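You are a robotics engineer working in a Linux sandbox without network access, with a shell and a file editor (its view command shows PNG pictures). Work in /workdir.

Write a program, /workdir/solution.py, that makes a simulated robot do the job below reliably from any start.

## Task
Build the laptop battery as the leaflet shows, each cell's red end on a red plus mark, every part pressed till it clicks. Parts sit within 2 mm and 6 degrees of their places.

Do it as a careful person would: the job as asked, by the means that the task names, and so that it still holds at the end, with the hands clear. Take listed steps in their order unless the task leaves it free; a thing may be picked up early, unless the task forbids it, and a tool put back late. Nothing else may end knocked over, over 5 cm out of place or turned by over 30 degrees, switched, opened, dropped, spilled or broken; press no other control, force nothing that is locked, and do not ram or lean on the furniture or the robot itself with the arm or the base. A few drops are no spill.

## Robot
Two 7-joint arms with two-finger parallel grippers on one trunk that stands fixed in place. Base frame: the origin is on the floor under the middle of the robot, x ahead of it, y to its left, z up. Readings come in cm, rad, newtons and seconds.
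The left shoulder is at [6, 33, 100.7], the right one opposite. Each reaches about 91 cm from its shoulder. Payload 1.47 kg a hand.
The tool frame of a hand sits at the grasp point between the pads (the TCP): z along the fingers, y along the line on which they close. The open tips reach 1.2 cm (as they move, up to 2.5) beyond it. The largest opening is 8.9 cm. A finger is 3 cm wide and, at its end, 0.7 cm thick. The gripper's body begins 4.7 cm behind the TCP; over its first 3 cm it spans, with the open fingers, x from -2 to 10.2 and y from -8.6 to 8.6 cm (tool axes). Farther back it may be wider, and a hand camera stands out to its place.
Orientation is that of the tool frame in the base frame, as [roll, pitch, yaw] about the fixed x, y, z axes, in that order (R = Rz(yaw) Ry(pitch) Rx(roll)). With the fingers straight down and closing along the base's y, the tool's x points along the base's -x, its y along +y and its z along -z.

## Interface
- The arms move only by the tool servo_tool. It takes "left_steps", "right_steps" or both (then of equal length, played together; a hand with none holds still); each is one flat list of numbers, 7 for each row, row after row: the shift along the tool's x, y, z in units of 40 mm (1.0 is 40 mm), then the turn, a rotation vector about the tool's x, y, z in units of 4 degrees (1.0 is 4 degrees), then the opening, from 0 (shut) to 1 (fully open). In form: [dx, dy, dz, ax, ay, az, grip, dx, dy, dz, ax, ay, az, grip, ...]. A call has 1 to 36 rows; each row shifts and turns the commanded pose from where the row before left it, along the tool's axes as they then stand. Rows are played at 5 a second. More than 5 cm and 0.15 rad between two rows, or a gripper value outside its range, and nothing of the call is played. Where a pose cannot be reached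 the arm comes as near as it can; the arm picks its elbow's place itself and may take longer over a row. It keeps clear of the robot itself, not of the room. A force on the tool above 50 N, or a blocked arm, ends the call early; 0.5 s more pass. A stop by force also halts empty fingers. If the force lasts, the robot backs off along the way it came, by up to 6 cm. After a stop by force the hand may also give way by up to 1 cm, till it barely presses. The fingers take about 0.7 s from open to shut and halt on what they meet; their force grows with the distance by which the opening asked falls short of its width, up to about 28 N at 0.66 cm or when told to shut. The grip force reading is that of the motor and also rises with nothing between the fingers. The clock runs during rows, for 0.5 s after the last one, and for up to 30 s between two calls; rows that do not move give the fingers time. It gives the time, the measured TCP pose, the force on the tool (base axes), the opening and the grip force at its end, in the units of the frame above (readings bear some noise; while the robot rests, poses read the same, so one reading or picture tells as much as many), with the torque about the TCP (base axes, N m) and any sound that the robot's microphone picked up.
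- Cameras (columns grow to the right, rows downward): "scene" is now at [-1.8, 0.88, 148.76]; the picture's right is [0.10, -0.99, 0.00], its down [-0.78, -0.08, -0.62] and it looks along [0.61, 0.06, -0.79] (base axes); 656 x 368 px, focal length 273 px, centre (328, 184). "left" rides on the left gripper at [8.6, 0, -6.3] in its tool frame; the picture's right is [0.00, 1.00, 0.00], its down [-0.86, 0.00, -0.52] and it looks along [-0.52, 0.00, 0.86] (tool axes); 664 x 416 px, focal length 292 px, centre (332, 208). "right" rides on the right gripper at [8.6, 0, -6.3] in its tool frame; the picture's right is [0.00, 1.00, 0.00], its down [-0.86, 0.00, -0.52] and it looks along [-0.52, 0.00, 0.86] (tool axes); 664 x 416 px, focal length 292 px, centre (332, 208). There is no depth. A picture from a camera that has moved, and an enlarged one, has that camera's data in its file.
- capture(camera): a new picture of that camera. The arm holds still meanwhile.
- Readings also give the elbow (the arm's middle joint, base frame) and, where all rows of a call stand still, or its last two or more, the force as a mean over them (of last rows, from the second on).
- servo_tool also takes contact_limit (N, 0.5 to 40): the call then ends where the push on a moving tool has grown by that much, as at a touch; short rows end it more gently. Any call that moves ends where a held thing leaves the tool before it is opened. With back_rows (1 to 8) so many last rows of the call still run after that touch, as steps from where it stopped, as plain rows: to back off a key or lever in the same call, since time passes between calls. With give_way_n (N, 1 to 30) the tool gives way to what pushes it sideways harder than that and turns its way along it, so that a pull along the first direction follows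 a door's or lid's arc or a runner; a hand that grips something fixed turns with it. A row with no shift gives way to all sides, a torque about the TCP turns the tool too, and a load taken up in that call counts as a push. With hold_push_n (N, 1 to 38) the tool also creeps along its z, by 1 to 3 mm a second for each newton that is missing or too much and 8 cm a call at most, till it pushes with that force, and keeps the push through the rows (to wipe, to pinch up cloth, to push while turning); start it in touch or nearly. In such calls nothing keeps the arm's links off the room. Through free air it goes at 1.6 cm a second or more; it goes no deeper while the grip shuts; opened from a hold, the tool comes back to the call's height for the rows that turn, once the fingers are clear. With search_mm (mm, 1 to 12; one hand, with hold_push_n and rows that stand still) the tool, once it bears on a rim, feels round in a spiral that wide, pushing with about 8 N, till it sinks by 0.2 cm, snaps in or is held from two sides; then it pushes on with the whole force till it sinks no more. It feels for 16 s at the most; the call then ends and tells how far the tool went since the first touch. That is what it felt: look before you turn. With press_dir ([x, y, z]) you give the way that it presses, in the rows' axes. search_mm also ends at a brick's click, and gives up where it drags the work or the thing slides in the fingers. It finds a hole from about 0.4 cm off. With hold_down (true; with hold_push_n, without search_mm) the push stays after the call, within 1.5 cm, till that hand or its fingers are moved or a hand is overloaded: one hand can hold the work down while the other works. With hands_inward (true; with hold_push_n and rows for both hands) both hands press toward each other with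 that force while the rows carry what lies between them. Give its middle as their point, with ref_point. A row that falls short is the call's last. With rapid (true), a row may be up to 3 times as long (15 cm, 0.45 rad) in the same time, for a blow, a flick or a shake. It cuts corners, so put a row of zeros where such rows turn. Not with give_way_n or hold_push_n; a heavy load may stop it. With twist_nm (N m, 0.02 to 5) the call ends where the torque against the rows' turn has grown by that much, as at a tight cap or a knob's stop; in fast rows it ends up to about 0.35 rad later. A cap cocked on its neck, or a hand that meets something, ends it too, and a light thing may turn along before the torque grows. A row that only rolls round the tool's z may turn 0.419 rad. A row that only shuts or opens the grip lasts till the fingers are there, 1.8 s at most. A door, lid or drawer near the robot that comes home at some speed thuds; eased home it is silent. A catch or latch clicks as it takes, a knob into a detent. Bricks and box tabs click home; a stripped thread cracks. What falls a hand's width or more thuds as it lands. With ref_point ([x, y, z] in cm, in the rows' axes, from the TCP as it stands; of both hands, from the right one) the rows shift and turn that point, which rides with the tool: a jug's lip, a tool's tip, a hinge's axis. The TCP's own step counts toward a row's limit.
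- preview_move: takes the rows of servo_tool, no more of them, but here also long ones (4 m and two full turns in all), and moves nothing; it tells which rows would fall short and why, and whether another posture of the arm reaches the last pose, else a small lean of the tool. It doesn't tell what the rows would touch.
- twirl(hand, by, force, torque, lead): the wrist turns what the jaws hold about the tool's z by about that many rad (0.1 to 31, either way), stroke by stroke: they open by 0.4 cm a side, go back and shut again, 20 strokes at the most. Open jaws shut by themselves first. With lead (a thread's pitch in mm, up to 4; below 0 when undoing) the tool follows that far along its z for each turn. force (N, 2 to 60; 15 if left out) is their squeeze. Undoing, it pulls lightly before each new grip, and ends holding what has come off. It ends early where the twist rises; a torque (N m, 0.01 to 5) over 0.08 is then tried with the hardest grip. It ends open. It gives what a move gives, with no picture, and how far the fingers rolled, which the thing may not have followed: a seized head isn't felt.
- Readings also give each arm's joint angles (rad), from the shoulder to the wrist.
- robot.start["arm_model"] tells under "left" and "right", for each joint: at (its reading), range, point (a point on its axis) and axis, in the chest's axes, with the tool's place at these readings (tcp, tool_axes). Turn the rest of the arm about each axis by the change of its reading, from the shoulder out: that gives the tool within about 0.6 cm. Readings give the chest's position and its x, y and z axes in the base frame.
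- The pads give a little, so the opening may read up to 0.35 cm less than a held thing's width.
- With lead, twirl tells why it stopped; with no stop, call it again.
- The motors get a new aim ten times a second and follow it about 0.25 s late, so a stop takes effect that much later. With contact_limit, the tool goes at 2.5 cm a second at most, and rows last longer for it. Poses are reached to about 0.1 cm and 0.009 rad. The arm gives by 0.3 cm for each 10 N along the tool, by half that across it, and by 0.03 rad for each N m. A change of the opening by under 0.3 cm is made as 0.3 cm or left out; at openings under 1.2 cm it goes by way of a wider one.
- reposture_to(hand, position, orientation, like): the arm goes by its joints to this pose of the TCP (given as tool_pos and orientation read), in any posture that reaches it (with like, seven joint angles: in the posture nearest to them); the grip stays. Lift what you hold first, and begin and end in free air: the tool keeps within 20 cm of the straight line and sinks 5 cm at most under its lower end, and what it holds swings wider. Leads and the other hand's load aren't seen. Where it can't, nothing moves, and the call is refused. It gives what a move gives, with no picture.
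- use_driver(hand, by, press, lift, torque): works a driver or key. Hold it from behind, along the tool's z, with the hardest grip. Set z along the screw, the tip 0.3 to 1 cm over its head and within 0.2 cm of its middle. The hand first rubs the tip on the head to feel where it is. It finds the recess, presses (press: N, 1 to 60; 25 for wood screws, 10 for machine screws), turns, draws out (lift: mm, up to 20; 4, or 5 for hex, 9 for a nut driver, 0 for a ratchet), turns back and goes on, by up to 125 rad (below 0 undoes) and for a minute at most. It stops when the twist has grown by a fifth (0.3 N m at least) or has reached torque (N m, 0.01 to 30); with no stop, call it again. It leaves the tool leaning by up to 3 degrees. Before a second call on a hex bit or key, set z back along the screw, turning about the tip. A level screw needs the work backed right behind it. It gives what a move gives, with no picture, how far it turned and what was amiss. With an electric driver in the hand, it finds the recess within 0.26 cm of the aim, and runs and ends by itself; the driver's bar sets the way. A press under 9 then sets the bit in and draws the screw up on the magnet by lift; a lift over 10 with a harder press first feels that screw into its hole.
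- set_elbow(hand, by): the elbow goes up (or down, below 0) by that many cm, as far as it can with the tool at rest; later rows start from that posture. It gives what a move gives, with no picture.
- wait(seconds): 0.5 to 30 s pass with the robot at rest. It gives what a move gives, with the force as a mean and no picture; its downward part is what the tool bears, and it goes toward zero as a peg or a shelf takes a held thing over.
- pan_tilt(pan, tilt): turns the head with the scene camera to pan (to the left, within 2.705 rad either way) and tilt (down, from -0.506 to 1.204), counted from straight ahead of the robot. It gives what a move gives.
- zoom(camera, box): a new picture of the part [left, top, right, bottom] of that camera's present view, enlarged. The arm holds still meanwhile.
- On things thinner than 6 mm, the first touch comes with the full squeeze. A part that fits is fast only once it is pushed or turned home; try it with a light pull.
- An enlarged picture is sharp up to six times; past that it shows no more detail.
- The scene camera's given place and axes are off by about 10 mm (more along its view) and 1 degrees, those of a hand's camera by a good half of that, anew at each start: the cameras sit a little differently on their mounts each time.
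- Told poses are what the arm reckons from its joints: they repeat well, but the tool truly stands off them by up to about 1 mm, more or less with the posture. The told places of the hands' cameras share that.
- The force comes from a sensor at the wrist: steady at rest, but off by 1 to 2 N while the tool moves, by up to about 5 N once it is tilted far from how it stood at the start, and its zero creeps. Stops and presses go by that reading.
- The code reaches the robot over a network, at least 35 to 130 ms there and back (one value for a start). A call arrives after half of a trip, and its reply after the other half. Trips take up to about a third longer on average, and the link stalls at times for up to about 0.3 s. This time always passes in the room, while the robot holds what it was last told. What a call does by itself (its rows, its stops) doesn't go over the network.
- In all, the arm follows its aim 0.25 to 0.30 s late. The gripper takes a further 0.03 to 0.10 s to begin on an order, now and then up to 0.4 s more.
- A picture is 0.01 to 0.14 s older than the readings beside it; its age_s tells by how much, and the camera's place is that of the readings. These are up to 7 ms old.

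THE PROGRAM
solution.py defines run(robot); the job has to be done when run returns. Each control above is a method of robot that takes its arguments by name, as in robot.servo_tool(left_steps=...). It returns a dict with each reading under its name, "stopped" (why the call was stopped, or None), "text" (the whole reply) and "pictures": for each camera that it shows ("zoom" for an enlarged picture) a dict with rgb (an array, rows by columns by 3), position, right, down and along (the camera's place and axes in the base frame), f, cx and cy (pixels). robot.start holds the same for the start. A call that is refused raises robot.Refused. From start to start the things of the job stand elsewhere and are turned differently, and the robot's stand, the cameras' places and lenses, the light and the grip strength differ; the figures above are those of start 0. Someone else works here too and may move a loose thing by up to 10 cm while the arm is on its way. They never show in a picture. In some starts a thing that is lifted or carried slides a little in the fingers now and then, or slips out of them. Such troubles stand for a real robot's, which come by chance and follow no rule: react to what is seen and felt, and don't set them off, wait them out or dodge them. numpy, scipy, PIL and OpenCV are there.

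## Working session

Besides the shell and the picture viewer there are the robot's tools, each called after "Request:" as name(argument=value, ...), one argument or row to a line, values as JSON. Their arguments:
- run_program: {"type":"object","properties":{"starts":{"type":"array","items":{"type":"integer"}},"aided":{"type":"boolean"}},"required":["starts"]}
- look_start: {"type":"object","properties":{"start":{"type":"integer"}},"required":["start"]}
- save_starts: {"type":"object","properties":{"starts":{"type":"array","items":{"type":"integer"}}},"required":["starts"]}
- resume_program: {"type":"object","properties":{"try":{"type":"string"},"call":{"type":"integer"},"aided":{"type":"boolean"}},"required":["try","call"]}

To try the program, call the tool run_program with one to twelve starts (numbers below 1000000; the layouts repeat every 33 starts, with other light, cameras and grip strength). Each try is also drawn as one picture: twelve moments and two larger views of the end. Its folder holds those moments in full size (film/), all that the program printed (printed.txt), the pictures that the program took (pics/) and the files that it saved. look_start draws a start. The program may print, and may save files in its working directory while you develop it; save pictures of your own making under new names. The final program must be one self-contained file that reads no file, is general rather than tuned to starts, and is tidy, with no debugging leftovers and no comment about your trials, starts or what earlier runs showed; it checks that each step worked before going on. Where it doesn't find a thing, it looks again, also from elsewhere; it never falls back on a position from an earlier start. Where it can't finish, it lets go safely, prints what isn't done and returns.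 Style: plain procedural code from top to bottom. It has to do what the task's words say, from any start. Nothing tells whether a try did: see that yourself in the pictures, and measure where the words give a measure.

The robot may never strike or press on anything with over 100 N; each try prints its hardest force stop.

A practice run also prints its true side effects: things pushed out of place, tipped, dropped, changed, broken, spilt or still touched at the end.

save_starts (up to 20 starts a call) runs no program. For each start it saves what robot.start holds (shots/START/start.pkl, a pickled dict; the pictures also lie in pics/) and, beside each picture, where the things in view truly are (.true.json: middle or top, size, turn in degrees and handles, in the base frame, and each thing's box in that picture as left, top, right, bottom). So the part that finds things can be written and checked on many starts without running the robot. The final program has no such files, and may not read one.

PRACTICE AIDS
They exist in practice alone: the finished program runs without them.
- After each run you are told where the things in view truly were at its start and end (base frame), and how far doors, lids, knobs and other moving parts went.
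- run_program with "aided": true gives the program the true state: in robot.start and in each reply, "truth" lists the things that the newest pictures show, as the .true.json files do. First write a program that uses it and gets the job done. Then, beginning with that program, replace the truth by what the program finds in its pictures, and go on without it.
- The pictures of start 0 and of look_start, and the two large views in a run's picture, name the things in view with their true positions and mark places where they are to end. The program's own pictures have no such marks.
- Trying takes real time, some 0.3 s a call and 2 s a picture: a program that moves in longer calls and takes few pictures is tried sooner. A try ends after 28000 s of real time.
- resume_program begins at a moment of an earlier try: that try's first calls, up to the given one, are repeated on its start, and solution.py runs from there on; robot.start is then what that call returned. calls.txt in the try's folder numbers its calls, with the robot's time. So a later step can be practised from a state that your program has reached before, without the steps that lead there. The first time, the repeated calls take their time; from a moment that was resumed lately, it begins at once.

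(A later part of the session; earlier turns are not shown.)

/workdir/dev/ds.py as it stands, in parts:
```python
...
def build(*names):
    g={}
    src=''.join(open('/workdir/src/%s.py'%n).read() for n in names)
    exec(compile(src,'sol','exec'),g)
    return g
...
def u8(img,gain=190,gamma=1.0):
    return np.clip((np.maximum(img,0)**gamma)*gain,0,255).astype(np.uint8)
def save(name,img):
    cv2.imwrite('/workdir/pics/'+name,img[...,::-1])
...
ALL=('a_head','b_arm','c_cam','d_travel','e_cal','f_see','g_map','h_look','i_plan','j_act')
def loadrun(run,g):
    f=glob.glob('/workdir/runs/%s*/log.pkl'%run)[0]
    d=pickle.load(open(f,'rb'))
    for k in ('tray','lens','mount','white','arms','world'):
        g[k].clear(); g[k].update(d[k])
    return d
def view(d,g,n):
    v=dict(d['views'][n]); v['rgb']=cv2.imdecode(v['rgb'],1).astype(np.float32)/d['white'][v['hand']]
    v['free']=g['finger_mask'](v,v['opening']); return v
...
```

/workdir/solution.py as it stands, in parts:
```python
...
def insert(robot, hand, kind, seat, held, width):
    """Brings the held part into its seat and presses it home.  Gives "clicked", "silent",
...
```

```bash
cd /workdir; cat src/j_act.py src/z_dev.py; cat mk.sh
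```

```text
# ---------------------------------------------------------------- handling a part

def slack_about(frame, direction):
    """Slack for a part that can only shift across the direction and turn about it."""
    axis = np.arange(3) == np.abs(direction @ frame[:3, :3]).argmax()
    return np.r_[np.where(axis, 0.03, 1.0), np.where(axis, 15.0, 0.7)]


def holding(hand, width):
    return abs(now[hand + "_opening"] - width) < 0.45


def let_go(robot, hand, opening, rise):
    """Eases off any push, opens the fingers and lifts them clear."""
    servo(robot, hand, pose((0, 0, max(read_tool(hand)[2, 3] - aim[hand][2, 3], 0))) @ aim[hand])
    set_jaws(robot, hand, min(opening, FULL_OPENING))
    servo(robot, hand, backed_off(aim[hand], rise), step=0.8)


def pick(robot, hand, part, tool, opening, width, level):
    """Takes the part and lifts its underside to the level; tells whether it is in the hand."""
    kind = part["kind"]
    take_over(robot, hand)
    set_jaws(robot, hand, opening)
    if not travel(robot, hand, backed_off(tool, APPROACH)):
        world["missed"].append(tool)
        return False
    view = picture_of(robot, hand, kind, part["pose"], 1.5)
    frame, share = fit_part(kind, part["pose"], [view], slack_about(part["pose"], np.array([0, 0, 1.0])))
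    if share < 0.45 or np.linalg.norm(frame[:3, 3] - part["pose"][:3, 3]) > 0.6:
        return False
    tool = frame @ inverse(part["pose"]) @ tool
    servo(robot, hand, backed_off(tool, APPROACH - 1))
    servo(robot, hand, tool, step=0.3, contact_limit=5)
    if np.linalg.norm(read_tool(hand)[:3, 3] - tool[:3, 3]) < 0.3:
        set_jaws(robot, hand, 0.0)
    if jaws[hand] > 0 or not holding(hand, width):
        world["missed"].append(tool)
        let_go(robot, hand, opening, APPROACH)
        return False
    world["loose"] = [other for other in world["loose"] if other is not part]
    servo(robot, hand, raised(aim[hand], max(level - bottom(kind, frame), 2.0)), step=0.6)
    return True


def measure_held(robot, hand, kind, held, width):
    """The part's pose in the tool's frame as a picture shows it, or None if it is gone."""
    if not holding(hand, width):
        return None
    view = picture_of(robot, hand, kind, aim[hand] @ held, 1.2)
    slack = slack_about(held, np.array([0, 1.0, 0]))
    middle = pose((0, 0, tip_reach(width) - 0.3))
    fits = [fit_part(kind, view["tool"] @ middle @ pose((x, 0, z)) @ turned("y", pitch) @ inverse(middle) @ held, [view], slack)
            for x, z, pitch in [(0, 0, 0), *grid((-0.6, 0.6), (0, 0.5), (-10, 10))]]
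    frame, share = max(fits, key=lambda fit: fit[1] + 0.03 * (fit is fits[0]))
    return inverse(view["tool"]) @ frame if share > 0.35 and holding(hand, width) else None


def set_down(robot, hand, kind, held, width):
    """Lays the held part on a free spot, or where the hand is if no such spot can be reached."""
    cargo = cargo_points(kind, held)
    for tool in itertools.islice(resting_places(hand, kind, held, width), 12):
        if travel(robot, hand, raised(tool, HOVER + 0.5), cargo):
            break
    if holding(hand, width):
        height = bottom(kind, aim[hand] @ held) - world["bench"][2, 3]
        servo(robot, hand, raised(aim[hand], -height - 1.2), step=0.2, contact_limit=3.5)
        world["loose"].append({"kind": kind, "pose": settle(kind, read_tool(hand) @ held)})
    let_go(robot, hand, width + 1.2, APPROACH)


def force_on(hand):
    return np.array(now[hand + "_contact_force"])


def press(robot, hand, at_rest):
    """Pushes down from a touch, yielding sideways, until the part clicks; tells whether it did."""
    heard = len(sounds)
    for _ in range(30):
        push = force_on(hand) - at_rest
        if any("snap" in sound or "click" in sound for sound in sounds[heard:]):
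            return True
        if push[2] > HARDEST_PRESS:
            break
        servo(robot, hand, pose((*np.clip(0.012 * push[:2], -0.06, 0.06), -0.12)) @ aim[hand])
    return False


def press_with_tips(robot, hand, kind, seat):
    """Presses the part home with the shut fingers; tells whether it clicked."""
    top = RIDGE_MIDDLE[2] + RIDGE_HALF[2] if kind == "lid" else HALF[kind][2]
    goals = [tray[hand] @ pose(seat) @ pose((0, 0, top + tip_reach(0))) @ tool_turn(yaw) for yaw in (0, 180)]
    goals.sort(key=lambda goal: -goal[:3, 0] @ aim[hand][:3, 0])
    set_jaws(robot, hand, 0.0)
    for goal in goals:
        if within_reach(hand, goal) and go_over(robot, hand, raised(goal, 2.5)):
            at_rest = force_on(hand)
            servo(robot, hand, raised(goal, PROUD[kind] + 0.7))
            heard = len(sounds)
            clicked = feel(robot, hand, raised(goal, -0.5)) and (len(sounds) > heard or press(robot, hand, at_rest))
            servo(robot, hand, raised(goal, HOVER), step=0.8)
            return clicked
    return False


def go_over(robot, hand, goal, cargo=np.zeros((0, 3))):
    """Makes a small correction in a straight line and a long move by the joints."""
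    if np.linalg.norm(goal[:3, 3] - aim[hand][:3, 3]) < 2.5 and np.linalg.norm(goal[:3, :3] - aim[hand][:3, :3]) < 0.4:
        return servo(robot, hand, goal)
    return travel(robot, hand, goal, cargo)


def insert(robot, hand, kind, seat, held, width):
    """Brings the held part into its seat and presses it home.  Gives "clicked", "silent",
    "set down" where it has to be taken again, or "lost"."""
    target = tray[hand] @ pose(seat)
    measured = False
    for _ in range(7):
        goals = [goal for goal in seating_poses(kind, target, held, 0.25) if within_reach(hand, goal)]
        goals.sort(key=lambda goal: -goal[:3, 0] @ aim[hand][:3, 0])
        goal = next((goal for goal in goals if go_over(robot, hand, raised(goal, HOVER), cargo_points(kind, held))), None)
        if not holding(hand, width):
            return "lost"
        if goal is None:
            break
        if not measured:
            seen = measure_held(robot, hand, kind, held, width)
            if seen is None:
                break
            held, measured = seen, True
            continue
        at_rest = force_on(hand)
        servo(robot, hand, raised(goal, PROUD[kind] + 1.5))
        touched = feel(robot, hand, raised(goal, -0.5))
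        if not holding(hand, width):
            return "lost"
        if touched and read_tool(hand)[2, 3] - goal[2, 3] < PROUD[kind] + 0.35:
            clicked = kind != "cell" and press(robot, hand, at_rest)
            let_go(robot, hand, width + 0.6, HOVER)
            return "clicked" if clicked or press_with_tips(robot, hand, kind, seat) else "silent"
        servo(robot, hand, raised(goal, HOVER))
        measured = False
    if not holding(hand, width):
        return "lost"
    set_down(robot, hand, kind, held, width)
    return "set down"


# ---------------------------------------------------------------- the steps of the leaflet

def misfit(kind, frame, target):
    """How far the part lies from its seat, as a share of 2 mm and 6 degrees."""
    local = inverse(target) @ frame
    turn = abs(heading(local[:3, 0]))
    return max(np.linalg.norm(local[:2, 3]) / 0.2, (min(turn, 180 - turn) if kind == "foot" else turn) / 6)


def sits_in_seat(robot, hand, kind, seat):
    """Looks from above whether the part lies in its seat."""
    target = tray[hand] @ pose(seat)
    set_jaws(robot, hand, FULL_OPENING)
    if not look_down(robot, hand, target[:3, 3], 22, (0, 30, -30, 180)):
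        return False
    view = picture_of(robot, hand, kind, target, 2.5)
    frame, share = fit_part(kind, target, [view], slack_about(target, np.array([0, 0, 1.0])), 0.4)
    return share > 0.4 and misfit(kind, frame, target) < 1.5


def choose_part(kind, seat, spurned):
    """The loose part of this kind to take next, and the hand to look at it with."""
    place = apply(world["bench"], seat)

    def effort(choice):
        part, hand = choice
        middle = part["pose"][:3, 3]
        on_tray = np.all(np.abs(apply(inverse(world["bench"]), middle)[:2]) < np.array(HALF["tray"][:2]) + 0.5)
        return (span(hand, middle) + 10 * (max(span(hand, middle), span(hand, place)) > 71)
                + 0.1 * span(hand, place) - 40 * on_tray + 30 * sum(np.linalg.norm(middle - spot) < 2 for spot in spurned))

    return min(((part, hand) for part in world["loose"] if part["kind"] == kind for hand in HANDS),
               key=effort, default=(None, None))


def install(robot, kind, seat):
    """Puts one part of this kind into the seat; tells whether it clicked home there."""
    spurned, surveys = [], 0
    for _ in range(12):
        part, hand = choose_part(kind, seat, spurned)
        found = part and examine(robot, hand, part)
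        if not found:
            spurned += [part["pose"][:3, 3]] if part else []
            survey(robot, wide=surveys % 2 == 1)
            surveys += 1
            continue
        target = tray[hand] @ pose(seat)
        if misfit(kind, found["pose"], target) < 1.5 and angle(found["pose"][:3, 2], target[:3, 2]) < 12:
            world["loose"] = [other for other in world["loose"] if other is not found]
            outcome = "clicked" if press_with_tips(robot, hand, kind, seat) else "silent"
        else:
            plan = plan_grasp(found, seat)
            if plan is None:
                spurned.append(found["pose"][:3, 3])
                continue
            hand, tool, opening, width, held = plan
            if not pick(robot, hand, found, tool, opening, width, bottom(kind, target) + HOVER):
                continue
            outcome = insert(robot, hand, kind, seat, held, width)
        if outcome == "clicked" and sits_in_seat(robot, hand, kind, seat):
            world["seated"].append({"kind": kind, "pose": world["bench"] @ pose(seat)})
            return True
        if outcome != "set down":
            survey(robot)
    return False


def run(robot):
    steps = [(kind, seat) for kind in SEATS for seat in SEATS[kind]]
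    try:
        prepare(robot)
        survey(robot)
        while steps and install(robot, *steps[0]):
            steps.pop(0)
        for hand in HANDS:
            park(robot, hand)
    except (RuntimeError, robot.Refused) as trouble:
        print("Stopped:", trouble)
    print("Not done: " + ", ".join(kind for kind, _ in steps) if steps else "The battery is built.")


import pickle, time, traceback
_run = run
def run(robot):
    G = globals(); views = []; R2 = lambda v, n=2: np.round(np.asarray(v, float), n).tolist()
    t0 = time.time()
    def say(*a): print('[%4.0f]' % now.get('clock', 0), *a)
    def wrap(name, after):
        f = G[name]
        def w(*a, **k):
            r = f(*a, **k); after(r, *a, **k); return r
        G[name] = w
    def tr(kind, frame):
        c = apply(frame, (0, 0, .45 * (kind == 'lid')))
        T = [t for t in now.get('truth') or [] if t['name'].split()[-1] == kind and 'work' not in t['name']]
        if not T: return ''
        t = min(T, key=lambda t: np.linalg.norm(t['centre'] - c))
        return 'ERR %s yaw %.0f tilt %s/%.0f' % (R2(c - t['centre']), (heading(frame[:3, 0]) - t['yaw'] + 90) % 180 - 90, t['tilt'], angle(frame[:3, 2], (0, 0, 1)))
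    last = {}
    def ph(v, robot, hand, points=None):
        if 'bench' in world:
            v['n'] = len(views)
            views.append({**v, 'rgb': cv2.imencode('.png', np.round(v['rgb'] * white[hand]).astype(np.uint8))[1], 'free': None, 'opening': now[hand + '_opening'], 'truth': now.get('truth'), 'by': traceback.extract_stack()[-3].name + '/' + traceback.extract_stack()[-4].name, 'clock': now['clock']})
    wrap('photograph', ph)
    def fp(r, kind, guess, vs, slack, reach=0.6):
        last['fit'] = r; last.setdefault('all', []).append(r[1])
        if 'n' in vs[-1] and r[1] > views[vs[-1]['n']].get('share', -1): views[vs[-1]['n']].update(kind=kind, guess=guess, fit=r[0], share=r[1])
    wrap('fit_part', fp)
    wrap('prepare', lambda r, robot: say('prepared', {h: R2(tray[h][:3, 3]) for h in HANDS}))
    wrap('survey', lambda r, robot, wide=False: say('SURVEY', wide, ''.join(p['kind'][:2] + ' ' for p in world['loose'])))
    wrap('examine', lambda r, robot, hand, part: say('examine', hand, part['kind'], R2(part['pose'][:3, 3], 1), 'v%d' % len(views), 'FAILED' if r is None else tr(r['kind'], r['pose']), 'sh %.2f' % last['fit'][1]))
    wrap('plan_grasp', lambda r, part, seat: say(' plan', 'NO PLAN' if r is None else '%s w%.1f gap%.1f lean%.0f roll%.0f tip%s' % (r[0], r[3], (r[2] - r[3]) / 2, angle(-r[1][:3, 2], (0, 0, 1)), np.degrees(np.arcsin(r[1][2, 1])), R2(apply(inverse(r[4]), (0, 0, tip_reach(r[3])))))))
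    wrap('pick', lambda r, robot, hand, part, *a: say(' pick', 'ok' if r else 'FAILED', 'sh %.2f' % last['fit'][1], 'shift', R2(last['fit'][0][:3, 3] - part['pose'][:3, 3]), 'open', now[hand + '_opening'], now.get('stopped')))
    def mh(r, robot, hand, kind, held, width):
        if r is None: return say(' held NONE', now[hand + '_opening'], 'v%d' % (len(views) - 1), R2(last['all'][-9:]))
        d = inverse(held) @ r
        say(' held v%d' % (len(views) - 1), R2(d[:3, 3]), R2(Rotation.from_matrix(d[:3, :3]).as_rotvec(degrees=True), 1), 'sh %.2f' % max(last['all'][-9:]), tr(kind, views[-1]['tool'] @ r))
    wrap('measure_held', mh)
    def fe(r, robot, hand, goal, newtons=3.5):
        if 'bench' in world: say('  feel', r, 'over seat %.2f' % (read_tool(hand)[2, 3] - goal[2, 3] - .5), R2(force_on(hand), 1), (now.get('stopped') or '')[:40])
    wrap('feel', fe)
    forces = []
    wrap('force_on', lambda r, hand: forces.append(r))
    wrap('press', lambda r, robot, hand, rest: say('  press', r, [R2(f - rest, 0) for f in forces[-3:]], sounds[-1:]))
    wrap('insert', lambda r, robot, hand, kind, seat, *a: say(' insert', r.upper() if r != 'clicked' else r))
    def si(r, robot, hand, kind, seat):
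        d = inverse(tray[hand] @ pose(seat)) @ last['fit'][0]
        say(' check v%d' % (len(views) - 1), r, R2(d[:2, 3]), 'yaw %.1f sh %.2f' % (heading(d[:3, 0]), last['fit'][1]))
    wrap('sits_in_seat', si)
    def tk(r, reply):
        if reply.get('stopped') and 'touch' not in reply['stopped'] and 'contact' not in reply['stopped']: say('   STOPPED', reply['stopped'][:150])
        if reply.get('heard') and reply['heard'] != 'snap': say('   HEARD', reply['heard'])
    wrap('take_readings', tk)
    try:
        _run(robot)
    finally:
        print('real %.0f s' % (time.time() - t0))
        pickle.dump(dict(views=views, tray=tray, lens=lens, mount=mount, white=white, arms=arms, world=world), open('log.pkl', 'wb'))
#!/bin/sh
cd /workdir/src
cat a_head.py b_arm.py c_cam.py d_travel.py e_cal.py f_see.py g_map.py h_look.py i_plan.py j_act.py $1 > ../solution.py
python3 -m py_compile ../solution.py && wc -l ../solution.py
```

```bash
cd /workdir; ls runs; grep -v "as much as was asked" runs/011_start0/printed.txt | head -60; echo; head -c 3000 runs/006*/printed.txt
```

```text
001_start0
003_start0
004_start0
005_start0
006_start0
007_start0
008_start0
009_start5
010_start0
010_start13
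010_start17
010_start2
010_start6
010_start7
010_start8
011_start0
[  84] prepared {'left': [61.64, 2.0, 74.69], 'right': [61.58, 1.97, 74.76]}
[ 105] SURVEY False ce ce ce bl fo li bo ce ce ce fo 
[ 114] examine left board [52.1, 3.9, 75.9] v7 ERR [0.07, -0.0, -0.12] yaw -0 tilt 0/0 sh 0.68
[ 114]  plan left w1.6 gap0.6 lean0 roll0 tip[1.4, -0.0, -0.12]
[ 127]  pick ok sh 0.77 shift [-0.0, 0.02, -0.0] open 1.59 None
[ 129]  held v8 [0.08, 0.0, 0.15] [0.1, -0.4, -0.1] sh 0.90 ERR [0.04, -0.07, -0.09] yaw -0 tilt 1/0
[ 134]   feel True over seat 0.94 [0.2, 0.0, 0.5] stopped in row 8 (left hand): the force 
[ 136]  held v9 [0.01, 0.0, 0.02] [0.0, -0.2, -0.0] sh 0.90 ERR [0.06, 0.0, -0.02] yaw -0 tilt 2/0
[ 141]   feel True over seat 0.98 [-0.2, 0.1, 0.6] stopped in row 7 (left hand): the force 
[ 143]  held v10 [-0.0, 0.0, -0.01] [0.1, 0.0, -0.0] sh 0.89 ERR [0.01, -0.08, -0.02] yaw -0 tilt 1/0
[ 147]   feel True over seat 0.94 [-0.3, -0.1, -0.1] stopped in row 7 (left hand): the force 
[ 150]  held v11 [-0.0, -0.0, 0.0] [0.1, -0.0, -0.0] sh 0.89 ERR [0.09, -0.04, -0.11] yaw -0 tilt 1/0
[ 164]  insert SET DOWN
[ 177] examine left board [47.6, 2.0, 75.2] v15 ERR [0.01, -0.03, -0.1] yaw -0 tilt 0/1 sh 0.77
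[ 177]  plan left w1.6 gap0.6 lean1 roll1 tip[1.4, -0.0, -0.12]
[ 193]  pick ok sh 0.77 shift [-0.01, 0.03, -0.0] open 1.59 None
[ 199]  held v16 [-0.04, -0.0, 0.11] [0.0, -0.4, -0.1] sh 0.91 ERR [0.09, -0.03, -0.07] yaw -0 tilt 1/0
[ 203]   feel True over seat 0.93 [0.1, -0.3, 0.3] stopped in row 7 (left hand): the force 
[ 206]  held v17 [-0.01, -0.0, -0.01] [0.0, 0.1, -0.0] sh 0.90 ERR [-0.02, -0.03, -0.11] yaw -0 tilt 0/0
[ 210]   feel True over seat 0.92 [-0.6, -0.1, 0.6] stopped in row 8 (left hand): the force 
[ 213]  held v18 [-0.0, -0.0, -0.0] [0.0, 0.0, 0.0] sh 0.90 ERR [0.07, 0.04, -0.13] yaw -0 tilt 0/0
[ 217]   feel True over seat 0.91 [-0.4, -0.1, 0.5] stopped in row 8 (left hand): the force 
[ 220]  held v19 [0.01, -0.0, 0.01] [0.0, -0.1, 0.0] sh 0.90 ERR [-0.02, -0.04, -0.05] yaw -0 tilt 0/0
[ 234]  insert SET DOWN
[ 246] examine left board [47.6, 6.5, 75.1] v23 ERR [0.08, -0.06, -0.1] yaw -0 tilt 0/1 sh 0.76
[ 246]  plan left w1.6 gap0.6 lean1 roll1 tip[1.4, 0.0, -0.12]
[ 263]  pick ok sh 0.78 shift [-0.01, -0.01, -0.0] open 1.59 None
[ 268]  held v24 [-0.03, -0.0, 0.14] [0.0, -0.2, -0.1] sh 0.92 ERR [0.05, -0.05, -0.12] yaw 0 tilt 0/0
[ 272]   feel True over seat 0.91 [-0.4, -0.2, 0.2] stopped in row 8 (left hand): the force 
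[ 275]  held v25 [0.02, -0.0, 0.02] [0.0, -0.1, -0.0] sh 0.90 ERR [0.1, -0.06, -0.12] yaw 0 tilt 0/0
[ 279]   feel True over seat 0.95 [0.0, 0.2, 0.9] stopped in row 8 (left hand): the force 
[ 282]  held v26 [-0.02, -0.0, -0.02] [0.0, 0.1, -0.0] sh 0.90 ERR [0.01, -0.0, -0.07] yaw 0 tilt 0/0
[ 286]   feel True over seat 0.93 [0.0, -0.1, 0.3] stopped in row 8 (left hand): the force 
[ 289]  held v27 [0.01, -0.0, 0.01] [0.0, -0.1, 0.0] sh 0.89 ERR [0.09, -0.03, -0.11] yaw 0 tilt 0/0
[ 303]  insert SET DOWN
[ 316] examine left board [46.6, 2.0, 75.1] v31 ERR [0.09, 0.08, -0.13] yaw -0 tilt 0/1 sh 0.76
[ 316]  plan left w1.6 gap0.6 lean1 roll1 tip[1.4, -0.0, -0.12]
[ 332]  pick ok sh 0.78 shift [0.02, -0.03, -0.0] open 1.59 None
[ 338]  held v32 [-0.02, -0.0, -0.01] [0.0, -1.3, -0.1] sh 0.91 ERR [-0.0, -0.06, -0.04] yaw -0 tilt 1/1
[ 342]   feel True over seat 0.95 [-0.1, -0.2, 0.3] stopped in row 7 (left hand): the force 
[ 344]  held v33 [-0.0, -0.0, -0.01] [0.0, -0.1, -0.0] sh 0.90 ERR [0.04, 0.03, -0.12] yaw -0 tilt 0/0
[ 349]   feel True over seat 0.92 [-0.3, -0.1, 0.7] stopped in row 8 (left hand): the force 
[ 352]  held v34 [0.0, 0.0, -0.0] [0.0, -0.0, -0.0] sh 0.91 ERR [0.0, 0.01, -0.15] yaw -0 tilt 0/0
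[ 356]   feel True over seat 0.92 [-0.1, -0.1, 0.4] stopped in row 7 (left hand): the force 
[ 358]  held v35 [0.0, -0.0, 0.0] [0.0, -0.0, 0.0] sh 0.90 ERR [0.02, 0.04, -0.1] yaw -0 tilt 0/0
[ 372]  insert SET DOWN
[ 384] examine left board [47.6, 6.4, 75.3] v39 ERR [0.04, -0.04, -0.07] yaw -0 tilt 0/1 sh 0.75
[ 384]  plan left w1.6 gap0.6 lean1 roll1 tip[1.4, 0.0, -0.12]
[ 401]  pick ok sh 0.78 shift [0.02, 0.0, -0.0] open 1.59 None
[ 406]  held v40 [-0.02, -0.0, 0.07] [0.0, -0.1, -0.1] sh 0.91 ERR [0.09, -0.06, -0.12] yaw -0 tilt 0/0
[ 411]   feel True over seat 0.95 [-0.4, 0.0, 0.3] stopped in row 8 (left hand): the force 
[ 413]  held v41 [0.01, -0.0, -0.0] [0.0, -0.0, -0.0] sh 0.90 ERR [0.08, 0.02, -0.06] yaw -0 tilt 0/0
[ 417]   feel True over seat 0.94 [-0.2, 0.2, 0.4] stopped in row 7 (left hand): the force 
[ 420]  held v42 [-0.0, -0.0, -0.0] [0.0, -0.0, -0.0] sh 0.89 ERR [0.01, -0.02, -0.05] yaw -0 tilt 0/0
[ 424]   feel True over seat 0.94 [0.0, 0.0, 0.4] stopped in row 7 (left hand): the force 
[ 427]  held v43 [-0.01, 0.0, -0.01] [0.0, 0.0, 0.0] sh 0.88 ERR [0.02, 0.02, -0.07] yaw -0 tilt 0/0
[ 441]  insert SET DOWN
[ 453] examine left board [47.6, 6.5, 75.1] v47 ERR [0.1, -0.0, -0.09] yaw -0 tilt 0/1 sh 0.76
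[ 453]  plan left w1.6 gap0.6 lean1 roll1 tip[1.4, -0.0, -0.12]
[ 470]  pick ok sh 0.78 shift [0.01, -0.01, -0.0] open 1.59 None

 t 6.5 p [57.41, -5.97, 89.16] o [3.14, -0.539, -0.002] F [0.1, 0.4, -0.1] M [-0.07, 0.01, -0.01] open 8.88 0.0 q [0.517, 0.234, -0.007, 2.138, -0.742, 0.38, 1.154]
 t 7.6 p [57.48, 1.97, 89.12] o [-3.142, -0.543, -0.003] F [0.1, 0.7, 0.0] M [-0.07, 0.01, -0.03] open 8.88 0.1 q [0.621, 0.365, 0.033, 1.939, -0.737, 0.504, 1.248]
 t 8.8 p [57.47, 9.92, 89.13] o [-3.141, -0.545, -0.005] F [-0.4, -0.2, -0.2] M [0.01, -0.07, 0.01] open 8.88 0.2 q [0.773, 0.524, -0.002, 1.691, -0.665, 0.628, 1.265]
 t 10.4 p [47.84, 3.95, 90.19] o [-3.138, -0.546, -0.004] F [0.0, 0.0, 0.0] M [-0.01, 0.01, 0.01] open 8.88 0.1 q [0.826, 0.182, -0.019, 2.145, -0.782, 0.557, 1.433]
 t 11.7 p [65.48, -4.44, 89.37] o [-3.141, -0.695, 0.002] F [0.0, -0.2, 0.0] M [0.01, 0.03, 0.04] open 8.88 0.0 q [0.469, 0.435, -0.01, 1.887, -1.023, 0.333, 1.363]
 t 13.0 p [65.62, 7.84, 89.42] o [-3.14, -0.698, -0.002] F [0.3, -0.8, -0.4] M [0.03, -0.01, 0.07] open 8.88 0.1 q [0.679, 0.642, -0.016, 1.555, -0.871, 0.534, 1.346]
 t 17.2 p [45.29, -6.0, 87.75] o [3.14, 0.557, 3.14] F [0.3, 0.1, -0.4] M [-0.03, 0.02, -0.01] open 8.88 0.1 q [0.564, -0.019, 0.079, 2.477, -0.984, 0.386, -1.627]
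 t 18.4 p [45.37, 2.03, 87.78] o [3.14, 0.555, 3.138] F [-0.3, -0.1, -0.4] M [0.0, -0.06, 0.01] open 8.88 0.0 q [0.77, 0.141, 0.037, 2.265, -0.913, 0.508, -1.569]
 t 19.6 p [45.35, 10.02, 87.72] o [3.14, 0.555, 3.138] F [0.3, 0.0, -0.2] M [-0.01, 0.03, 0.0] open 8.88 0.0 q [0.895, 0.318, 0.038, 2.019, -0.836, 0.623, -1.559]
 t 20.9 p [35.83, 4.03, 88.75] o [3.136, 0.559, 3.14] F [0.2, -0.3, -0.1] M [0.01, 0.04, 0.03] open 8.88 0.0 q [0.941, 0.002, 0.089, 2.388, -0.874, 0.628, -1.419]
 t 23.1 p [55.49, -4.44, 88.73] o [-3.136, 0.553, -3.14] F [-0.1, -0.3, -0.3] M [0.03, -0.02, 0.02] open 8.88 0.1 q [0.543, 0.22, 0.014, 2.164, -0.827, 0.394, -1.871]
 t 24.4 p [55.6, 8.05, 88.8] o [-3.14, 0.558, -3.142] F [0.1, 0.1, -0.1] M [-0.02, 0.01, 0.0] open 8.88 0.0 q [0.773, 0.445, -0.007, 1.824, -0.735, 0.579, -1.806]
```

```bash
cd /workdir; cat dev/show.py dev/ds.py; ls runs/011_start0 runs/011_start0/pics | head -40; ls shots | head -40; cat shots/0/pics/*scene.true.json | head -c 3000
```

```text
import sys; sys.path.insert(0,'/workdir/dev')
from ds import *
g=build(*ALL); d=loadrun(sys.argv[1],g); ims=[]
for n in map(int,sys.argv[4:]):
    v=view(d,g,n); im=u8(v['rgb'],200,0.8).copy()
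    if 'fit' in v: draw(g,v,v['kind'],v['fit'],im=im)
    cv2.putText(im,'%d %s %s %.2f'%(n,v['by'],v.get('kind',''),v.get('share',0)),(4,20),0,0.65,(255,0,0),2)
    ims.append(im)
sheet(ims,int(sys.argv[2]),scale=float(sys.argv[3]))
import pickle, numpy as np, glob, sys, cv2
sys.path.insert(0,'/workdir/dev')
def build(*names):
    g={}
    src=''.join(open('/workdir/src/%s.py'%n).read() for n in names)
    exec(compile(src,'sol','exec'),g)
    return g
def load(run,g):
    d=pickle.load(open('/workdir/runs/%s/log.pkl'%run,'rb'))
    for k in ('tray','lens','mount','white','arms'):
        g[k].clear(); g[k].update(d[k])
    for v in d['log']:
        v['raw']=v['rgb']; v['rgb']=v['rgb'].astype(np.float32)/d['white'][v['hand']]
    return d
def u8(img,gain=190,gamma=1.0):
    return np.clip((np.maximum(img,0)**gamma)*gain,0,255).astype(np.uint8)
def save(name,img):
    cv2.imwrite('/workdir/pics/'+name,img[...,::-1])
RUNS=['009_start5']+['010_start%d'%s for s in (0,2,6,7,8,13,17)]
def draw(g,v,kind,P,col=(255,0,255),im=None):
    if im is None: im=u8(v['rgb']).copy()
    for c,p in g['SURFACES'][kind]:
        px=g['project'](v,g['apply'](P,p))-0.5
        cv2.polylines(im,[np.round(cv2.convexHull(px.astype(np.float32))*16).astype(np.int32)],True,col,1,cv2.LINE_AA,4)
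    return im
def pairs(d):
    L=d['log']
    for a,b in zip(L,L[1:]):
        if isinstance(a['tag'],tuple) and a['tag'][0]=='top' and isinstance(b['tag'],tuple) and b['tag'][0]=='pre':
            t=a['tag'][1]; yield t['name'].split()[-1],t,a,b
ALL=('a_head','b_arm','c_cam','d_travel','e_cal','f_see','g_map','h_look','i_plan','j_act')
def loadrun(run,g):
    f=glob.glob('/workdir/runs/%s*/log.pkl'%run)[0]
    d=pickle.load(open(f,'rb'))
    for k in ('tray','lens','mount','white','arms','world'):
        g[k].clear(); g[k].update(d[k])
    return d
def view(d,g,n):
    v=dict(d['views'][n]); v['rgb']=cv2.imdecode(v['rgb'],1).astype(np.float32)/d['white'][v['hand']]
    v['free']=g['finger_mask'](v,v['opening']); return v
def sheet(ims,cols,name='m.png',scale=1):
    ims=[cv2.resize(i,(int(664*scale),int(416*scale)),interpolation=cv2.INTER_AREA) for i in ims]
    while len(ims)%cols: ims.append(ims[0]*0)
    save(name,np.vstack([np.hstack(ims[i:i+cols]) for i in range(0,len(ims),cols)]))
runs/011_start0:
calls.txt
film
film.png
log.pkl
pics
printed.txt
solution.py

runs/011_start0/pics:
000_left.json
000_left.png
000_right.json
000_right.png
000_scene.json
000_scene.png
006_left.json
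006_left.png
010_zoom.json
010_zoom.png
013_zoom.json
013_zoom.png
017_zoom.json
017_zoom.png
020_zoom.json
020_zoom.png
024_zoom.json
024_zoom.png
027_zoom.json
027_zoom.png
031_zoom.json
031_zoom.png
044_zoom.json
044_zoom.png
047_zoom.json
047_zoom.png
050_zoom.json
050_zoom.png
054_zoom.json
054_zoom.png
0
1
10
11
12
13
14
15
16
17
18
19
2
3
4
5
6
7
8
9
{"time_s": 0.0, "things": [{"name": "control board", "centre": [52.0, 4.0, 75.9], "size": [12.9, 1.6, 0.8], "yaw": -90.0, "tilt": 0, "foot_top_z": [75.5, 76.3], "box": [310, 186, 348, 194]}, {"name": "yellow contact block", "centre": [56.2, -26.8, 75.6], "size": [2.8, 1.6, 1.6], "yaw": 136.0, "tilt": 0, "foot_top_z": [74.8, 76.4], "box": [416, 183, 426, 192]}, {"name": "battery cell", "centre": [51.9, 22.2, 75.7], "size": [6.5, 1.8, 1.8], "yaw": 70.0, "tilt": 9, "foot_top_z": [74.7, 76.8], "box": [266, 180, 285, 191]}, {"name": "battery cell", "centre": [74.9, -20.5, 75.7], "size": [6.5, 1.8, 1.8], "yaw": 92.0, "tilt": 9, "foot_top_z": [74.7, 76.8], "box": [390, 144, 408, 150]}, {"name": "battery cell", "centre": [52.1, 32.3, 75.7], "size": [6.5, 1.8, 1.8], "yaw": -114.0, "tilt": 9, "foot_top_z": [74.7, 76.8], "box": [237, 176, 255, 189]}, {"name": "battery cell", "centre": [46.7, -19.8, 75.7], "size": [6.5, 1.8, 1.8], "yaw": -59.0, "tilt": 9, "foot_top_z": [74.7, 76.8], "box": [392, 203, 412, 216]}, {"name": "battery cell", "centre": [43.8, 15.2, 75.7], "size": [6.5, 1.8, 1.8], "yaw": -130.0, "tilt": 9, "foot_top_z": [74.7, 76.8], "box": [283, 199, 300, 216]}, {"name": "battery cell", "centre": [69.8, -22.6, 75.7], "size": [6.5, 1.8, 1.8], "yaw": -72.0, "tilt": 9, "foot_top_z": [74.7, 76.8], "box": [396, 153, 415, 161]}, {"name": "battery lid", "centre": [71.7, 2.0, 75.9], "size": [22.6, 6.8, 2.2], "yaw": -90.0, "tilt":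 0, "foot_top_z": [74.8, 77.0], "box": [308, 139, 369, 159]}, {"name": "grey battery foot", "centre": [61.7, 23.3, 75.3], "size": [2.4, 1.6, 1.1], "yaw": 30.0, "tilt": 0, "foot_top_z": [74.8, 75.9], "box": [275, 161, 281, 168]}, {"name": "grey battery foot", "centre": [58.7, -16.6, 75.3], "size": [2.4, 1.6, 1.1], "yaw": 72.0, "tilt": 0, "foot_top_z": [74.8, 75.9], "box": [386, 176, 394, 183]}]}
```

```bash
cd /workdir; cat > /tmp/hov.py <<'E'
import sys; sys.path.insert(0,'/workdir/dev')
from ds import *
g=build(*ALL); d=loadrun('011',g)
ims=[]
for n in (8,9):
    v=view(d,g,n); im=u8(v['rgb'],220,0.6).copy()
    S=2; im=cv2.resize(im,None,fx=S,fy=S,interpolation=cv2.INTER_CUBIC)
    T=g['tray'][v['hand']]
    def poly(P,col):
        px=(g['project'](v,g['apply'](T,P))*S-0.5)
        cv2.polylines(im,[np.round(px*16).astype(np.int32)],True,col,1,cv2.LINE_AA,4)
    for a in g['TRAY_POSTS']+g['TRAY_WALLS']:
        poly([(a[0],a[2],a[4]),(a[1],a[2],a[4]),(a[1],a[3],a[4]),(a[0],a[3],a[4])],(255,0,255))
    for m in g['PLUS_MARKS']:
        poly([m+(.36,0,0),m-(.36,0,0)],(0,255,0)); poly([m+(0,.36,0),m-(0,.36,0)],(0,255,0))
    ims.append(im)
    print(v['f'],v['centre'],g['plus_pixels'](v,T), [ (t['name'],t['centre'],t['yaw']) for t in v['truth'] if 'tray' in t['name'] or 'control' in t['name']])
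save('m.png',ims[0])
E
python3 /tmp/hov.py; grep -c . runs/007*/printed.txt; cat runs/007*/solution.py | head -120
```

```text
379.3 (355.3, 147.4) [(4, array([410.83096018, 112.55888585]))] [('control board', [61.7, 3.4, 78.6], -90.0)]
375.4 (355.3, 148.4) [(4, array([409.8847363 , 113.49790853]))] [('control board', [61.6, 3.4, 78.4], -90.0)]
66
import numpy as np, pickle
from scipy.spatial.transform import Rotation as Rot
S={}
def note(r):
    for k,v in r.items():
        if k!='pictures': S[k]=v
    return r
def pose(h):
    return np.array(S[h+'_tool_pos'],float), Rot.from_euler('xyz',S[h+'_orientation']).as_matrix()
def down(yaw,lean=0.0,toward=0.0):
    R=Rot.from_euler('z',yaw,degrees=True).as_matrix()@np.diag([-1.,1,-1])
    t=np.radians(toward)
    return Rot.from_rotvec(np.radians(lean)*np.array([np.sin(t),-np.cos(t),0])).as_matrix()@R
def rows_to(p0,R0,p1,R1,grip,step=4.0,turn=0.14):
    rv=Rot.from_matrix(R0.T@R1).as_rotvec()
    n=int(max(1,np.ceil(np.linalg.norm(p1-p0)/step),np.ceil(np.linalg.norm(rv)/turn)))
    rows=[];R=R0;dR=Rot.from_rotvec(rv/n).as_matrix()
    for i in range(n):
        rows.append(list(R.T@(p1-p0)/n/4)+list(np.degrees(rv/n)/4)+[grip]);R=R@dR
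    return rows
G={'left':1.0,'right':1.0}
def move(robot,h,p=None,R=None,grip=None,step=4.0,**kw):
    p0,R0=pose(h)
    if grip is not None: G[h]=grip
    rows=rows_to(p0,R0,p0 if p is None else np.array(p,float),R0 if R is None else R,G[h],step)
    for i in range(0,len(rows),36):
        r=note(robot.servo_tool(**{h+'_steps':[float(x) for row in rows[i:i+36] for x in row]},**kw))
        if r['stopped']: print('stopped',r['stopped']);break
    return r
def show(h,tag=''):
    print(tag,'t',S['clock'],'p',S[h+'_tool_pos'],'o',S[h+'_orientation'],'F',S[h+'_contact_force'],'M',S[h+'_moment'],'open',S[h+'_opening'],S[h+'_finger_force'],'q',S[h+'_joint angles'])
def project(pic,P):
    d=np.atleast_2d(P)-pic['position']
    z=d@pic['along']
    return np.stack([pic['cx']+pic['f']*(d@pic['right'])/z,pic['cy']+pic['f']*(d@pic['down'])/z],1)
def zoom_at(robot,h,pic,P,k):
    u,v=project(pic,np.array(P,float))[0];H,W=pic['rgb'].shape[:2]
    w,hh=W/k/2,H/k/2
    u=np.clip(u,w,W-w);v=np.clip(v,hh,H-hh)
    return robot.zoom(camera=h,box=[float(u-w),float(v-hh),float(u+w),float(v+hh)])['pictures']['zoom']
MOUNT=np.array([8.6,0,-6.3]); ALONG=np.array([-0.518,0,0.8554])
def look_pose(P,R,d): return np.array(P,float)-R@(MOUNT+ALONG*d)
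def box(k,W=664,H=416): return [W/2-W/k/2,H/2-H/k/2,W/2+W/k/2,H/2+H/k/2]
def snap(robot,h,k,log=None):
    r=robot.zoom(camera=h,box=box(k)) if k>1 else robot.capture(camera=h)
    p=r['pictures']['zoom' if k>1 else h]
    if log is not None: log.append(dict(p,hand=h,tool=pose(h),q=S[h+'_joint angles']))
    return p
ARM={}
def load_arms(start):
    chest=np.array(start['chest position'],float)
    for h in('left','right'):
        m=start['arm_model'][h]
        ARM[h]=dict(at=np.array(m['at']),range=np.array(m['range']),point=np.array(m['point'])+chest,
                    axis=np.array(m['axis'])/np.linalg.norm(m['axis'],axis=1)[:,None],tcp=np.array(m['tcp'])+chest,R=np.array(m['tool_axes']).T)
def rotm(v): return Rot.from_rotvec(v).as_matrix()
def fk(h,q):
    a=ARM[h];R=np.eye(3);t=np.zeros(3);pts=[];axs=[]
    turns=rotm(a['axis']*(q-a['at'])[:,None])
    for Ri,p,ax in zip(turns,a['point'],a['axis']):
        pts.append(R@p+t);axs.append(R@ax)
        t=t+R@(p-Ri@p);R=R@Ri
    p=R@a['tcp']+t;pts=np.array(pts);axs=np.array(axs)
    return p,R@a['R'],np.vstack([np.cross(axs,p-pts).T,30*axs.T]),pts
def ik(h,p,R,roll=0.0):
    sh=ARM[h]['point'][0];sg=1 if h=='left' else -1
    d=p-R[:,2]*24.7-sh
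    q=np.array([-sg*np.arctan2(d[1],d[0]),0.5,roll,1.6,0,1.1,0])
    R0=fk(h,q)[1];ax=fk(h,q)[2][3:,6]/30
    q[6]=np.arctan2(np.cross(R0[:,0],R[:,0])@ax,R0[:,0]@R[:,0])
    free=[0,1,3,4,5,6]
    for _ in range(40):
        pp,RR,J,_p=fk(h,q)
        e=np.r_[p-pp,30*Rot.from_matrix(R@RR.T).as_rotvec()]
        if np.linalg.norm(e)<0.01: break
        J=J[:,free];dq=np.linalg.solve(J.T@J+0.5*np.eye(6),J.T@e)
        q[free]+=dq*min(1,0.4/np.abs(dq).max())
    else: return None
    q[6]=(q[6]+np.pi)%(2*np.pi)-np.pi
    lo,hi=ARM[h]['range'].T
    if q[3]<0.7 or (q<lo+0.1).any() or (q>hi-0.1).any(): return None
    return q
def posture(h,p,R):
    for roll in (0,-0.3,0.3,-0.6,0.6):
        q=ik(h,p,R,roll)
        if q is not None: return q
def goto(robot,h,p,R):
    q=posture(h,np.array(p,float),R)
    if q is None: print('no ik',p); return None
    try:
        return note(robot.reposture_to(hand=h,position=[float(x) for x in p],orientation=[float(x) for x in Rot.from_matrix(R).as_euler('xyz')],like=[float(x) for x in q]))
    except robot.Refused as e:
        print('refused',e)
def extra(r):
    keys=('clock','left_','right_','chest','head','left joints','right joints')
    t=[l for l in r['text'].split('\n') if not l.startswith(keys)]
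    if t: print('     TEXT',t)
def sh(h,tag,r=None):
    print(tag,'t',S['clock'],'p',S[h+'_tool_pos'],'o',S[h+'_orientation'],'F',S[h+'_contact_force'],'M',S[h+'_moment'],'op',S[h+'_opening'],S[h+'_finger_force'])
    if r: extra(r)
def still(robot,h,n,grip=None,**kw):
    if grip is not None: G[h]=grip
    return note(robot.servo_tool(**{h+'_steps':[0,0,0,0,0,0,G[h]]*n},**kw))
def tr(robot,h,name):
    r=robot.capture(camera=h)
    print('    truth',[(t['centre'],t['yaw'],t['tilt'],t['foot_top_z']) for t in r['truth'] if name in t['name']])
def pick(robot,h,c,yaw,tipz,w):
    R=down(yaw)
    still(robot,h,1,(w+1.6)/8.88)
    goto(robot,h,[c[0],c[1],85],R); sh(h,'above')
    move(robot,h,[c[0],c[1],tipz+2.54],R,step=2); sh(h,'down')
    move(robot,h,[c[0],c[1],tipz+2.54],R,step=2); sh(h,'down2')
    r=still(robot,h,1,0); sh(h,'grip',r)
    r=move(robot,h,[c[0],c[1],85],R,step=2); sh(h,'lift',r)
def place(robot,h,c,yaw,tipz,lim=6):
    R=down(yaw)
    r=goto(robot,h,[c[0],c[1],84],R); sh(h,'over',r)
    move(robot,h,[c[0],c[1],tipz+2.54+1.6],R,step=2); sh(h,'near')
    move(robot,h,[c[0],c[1],tipz+2.54+1.6],R,step=2); sh(h,'near2')
    r=move(robot,h,[c[0],c[1],tipz+2.54-0.5],R,step=0.15,contact_limit=lim); sh(h,'touch',r)
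```

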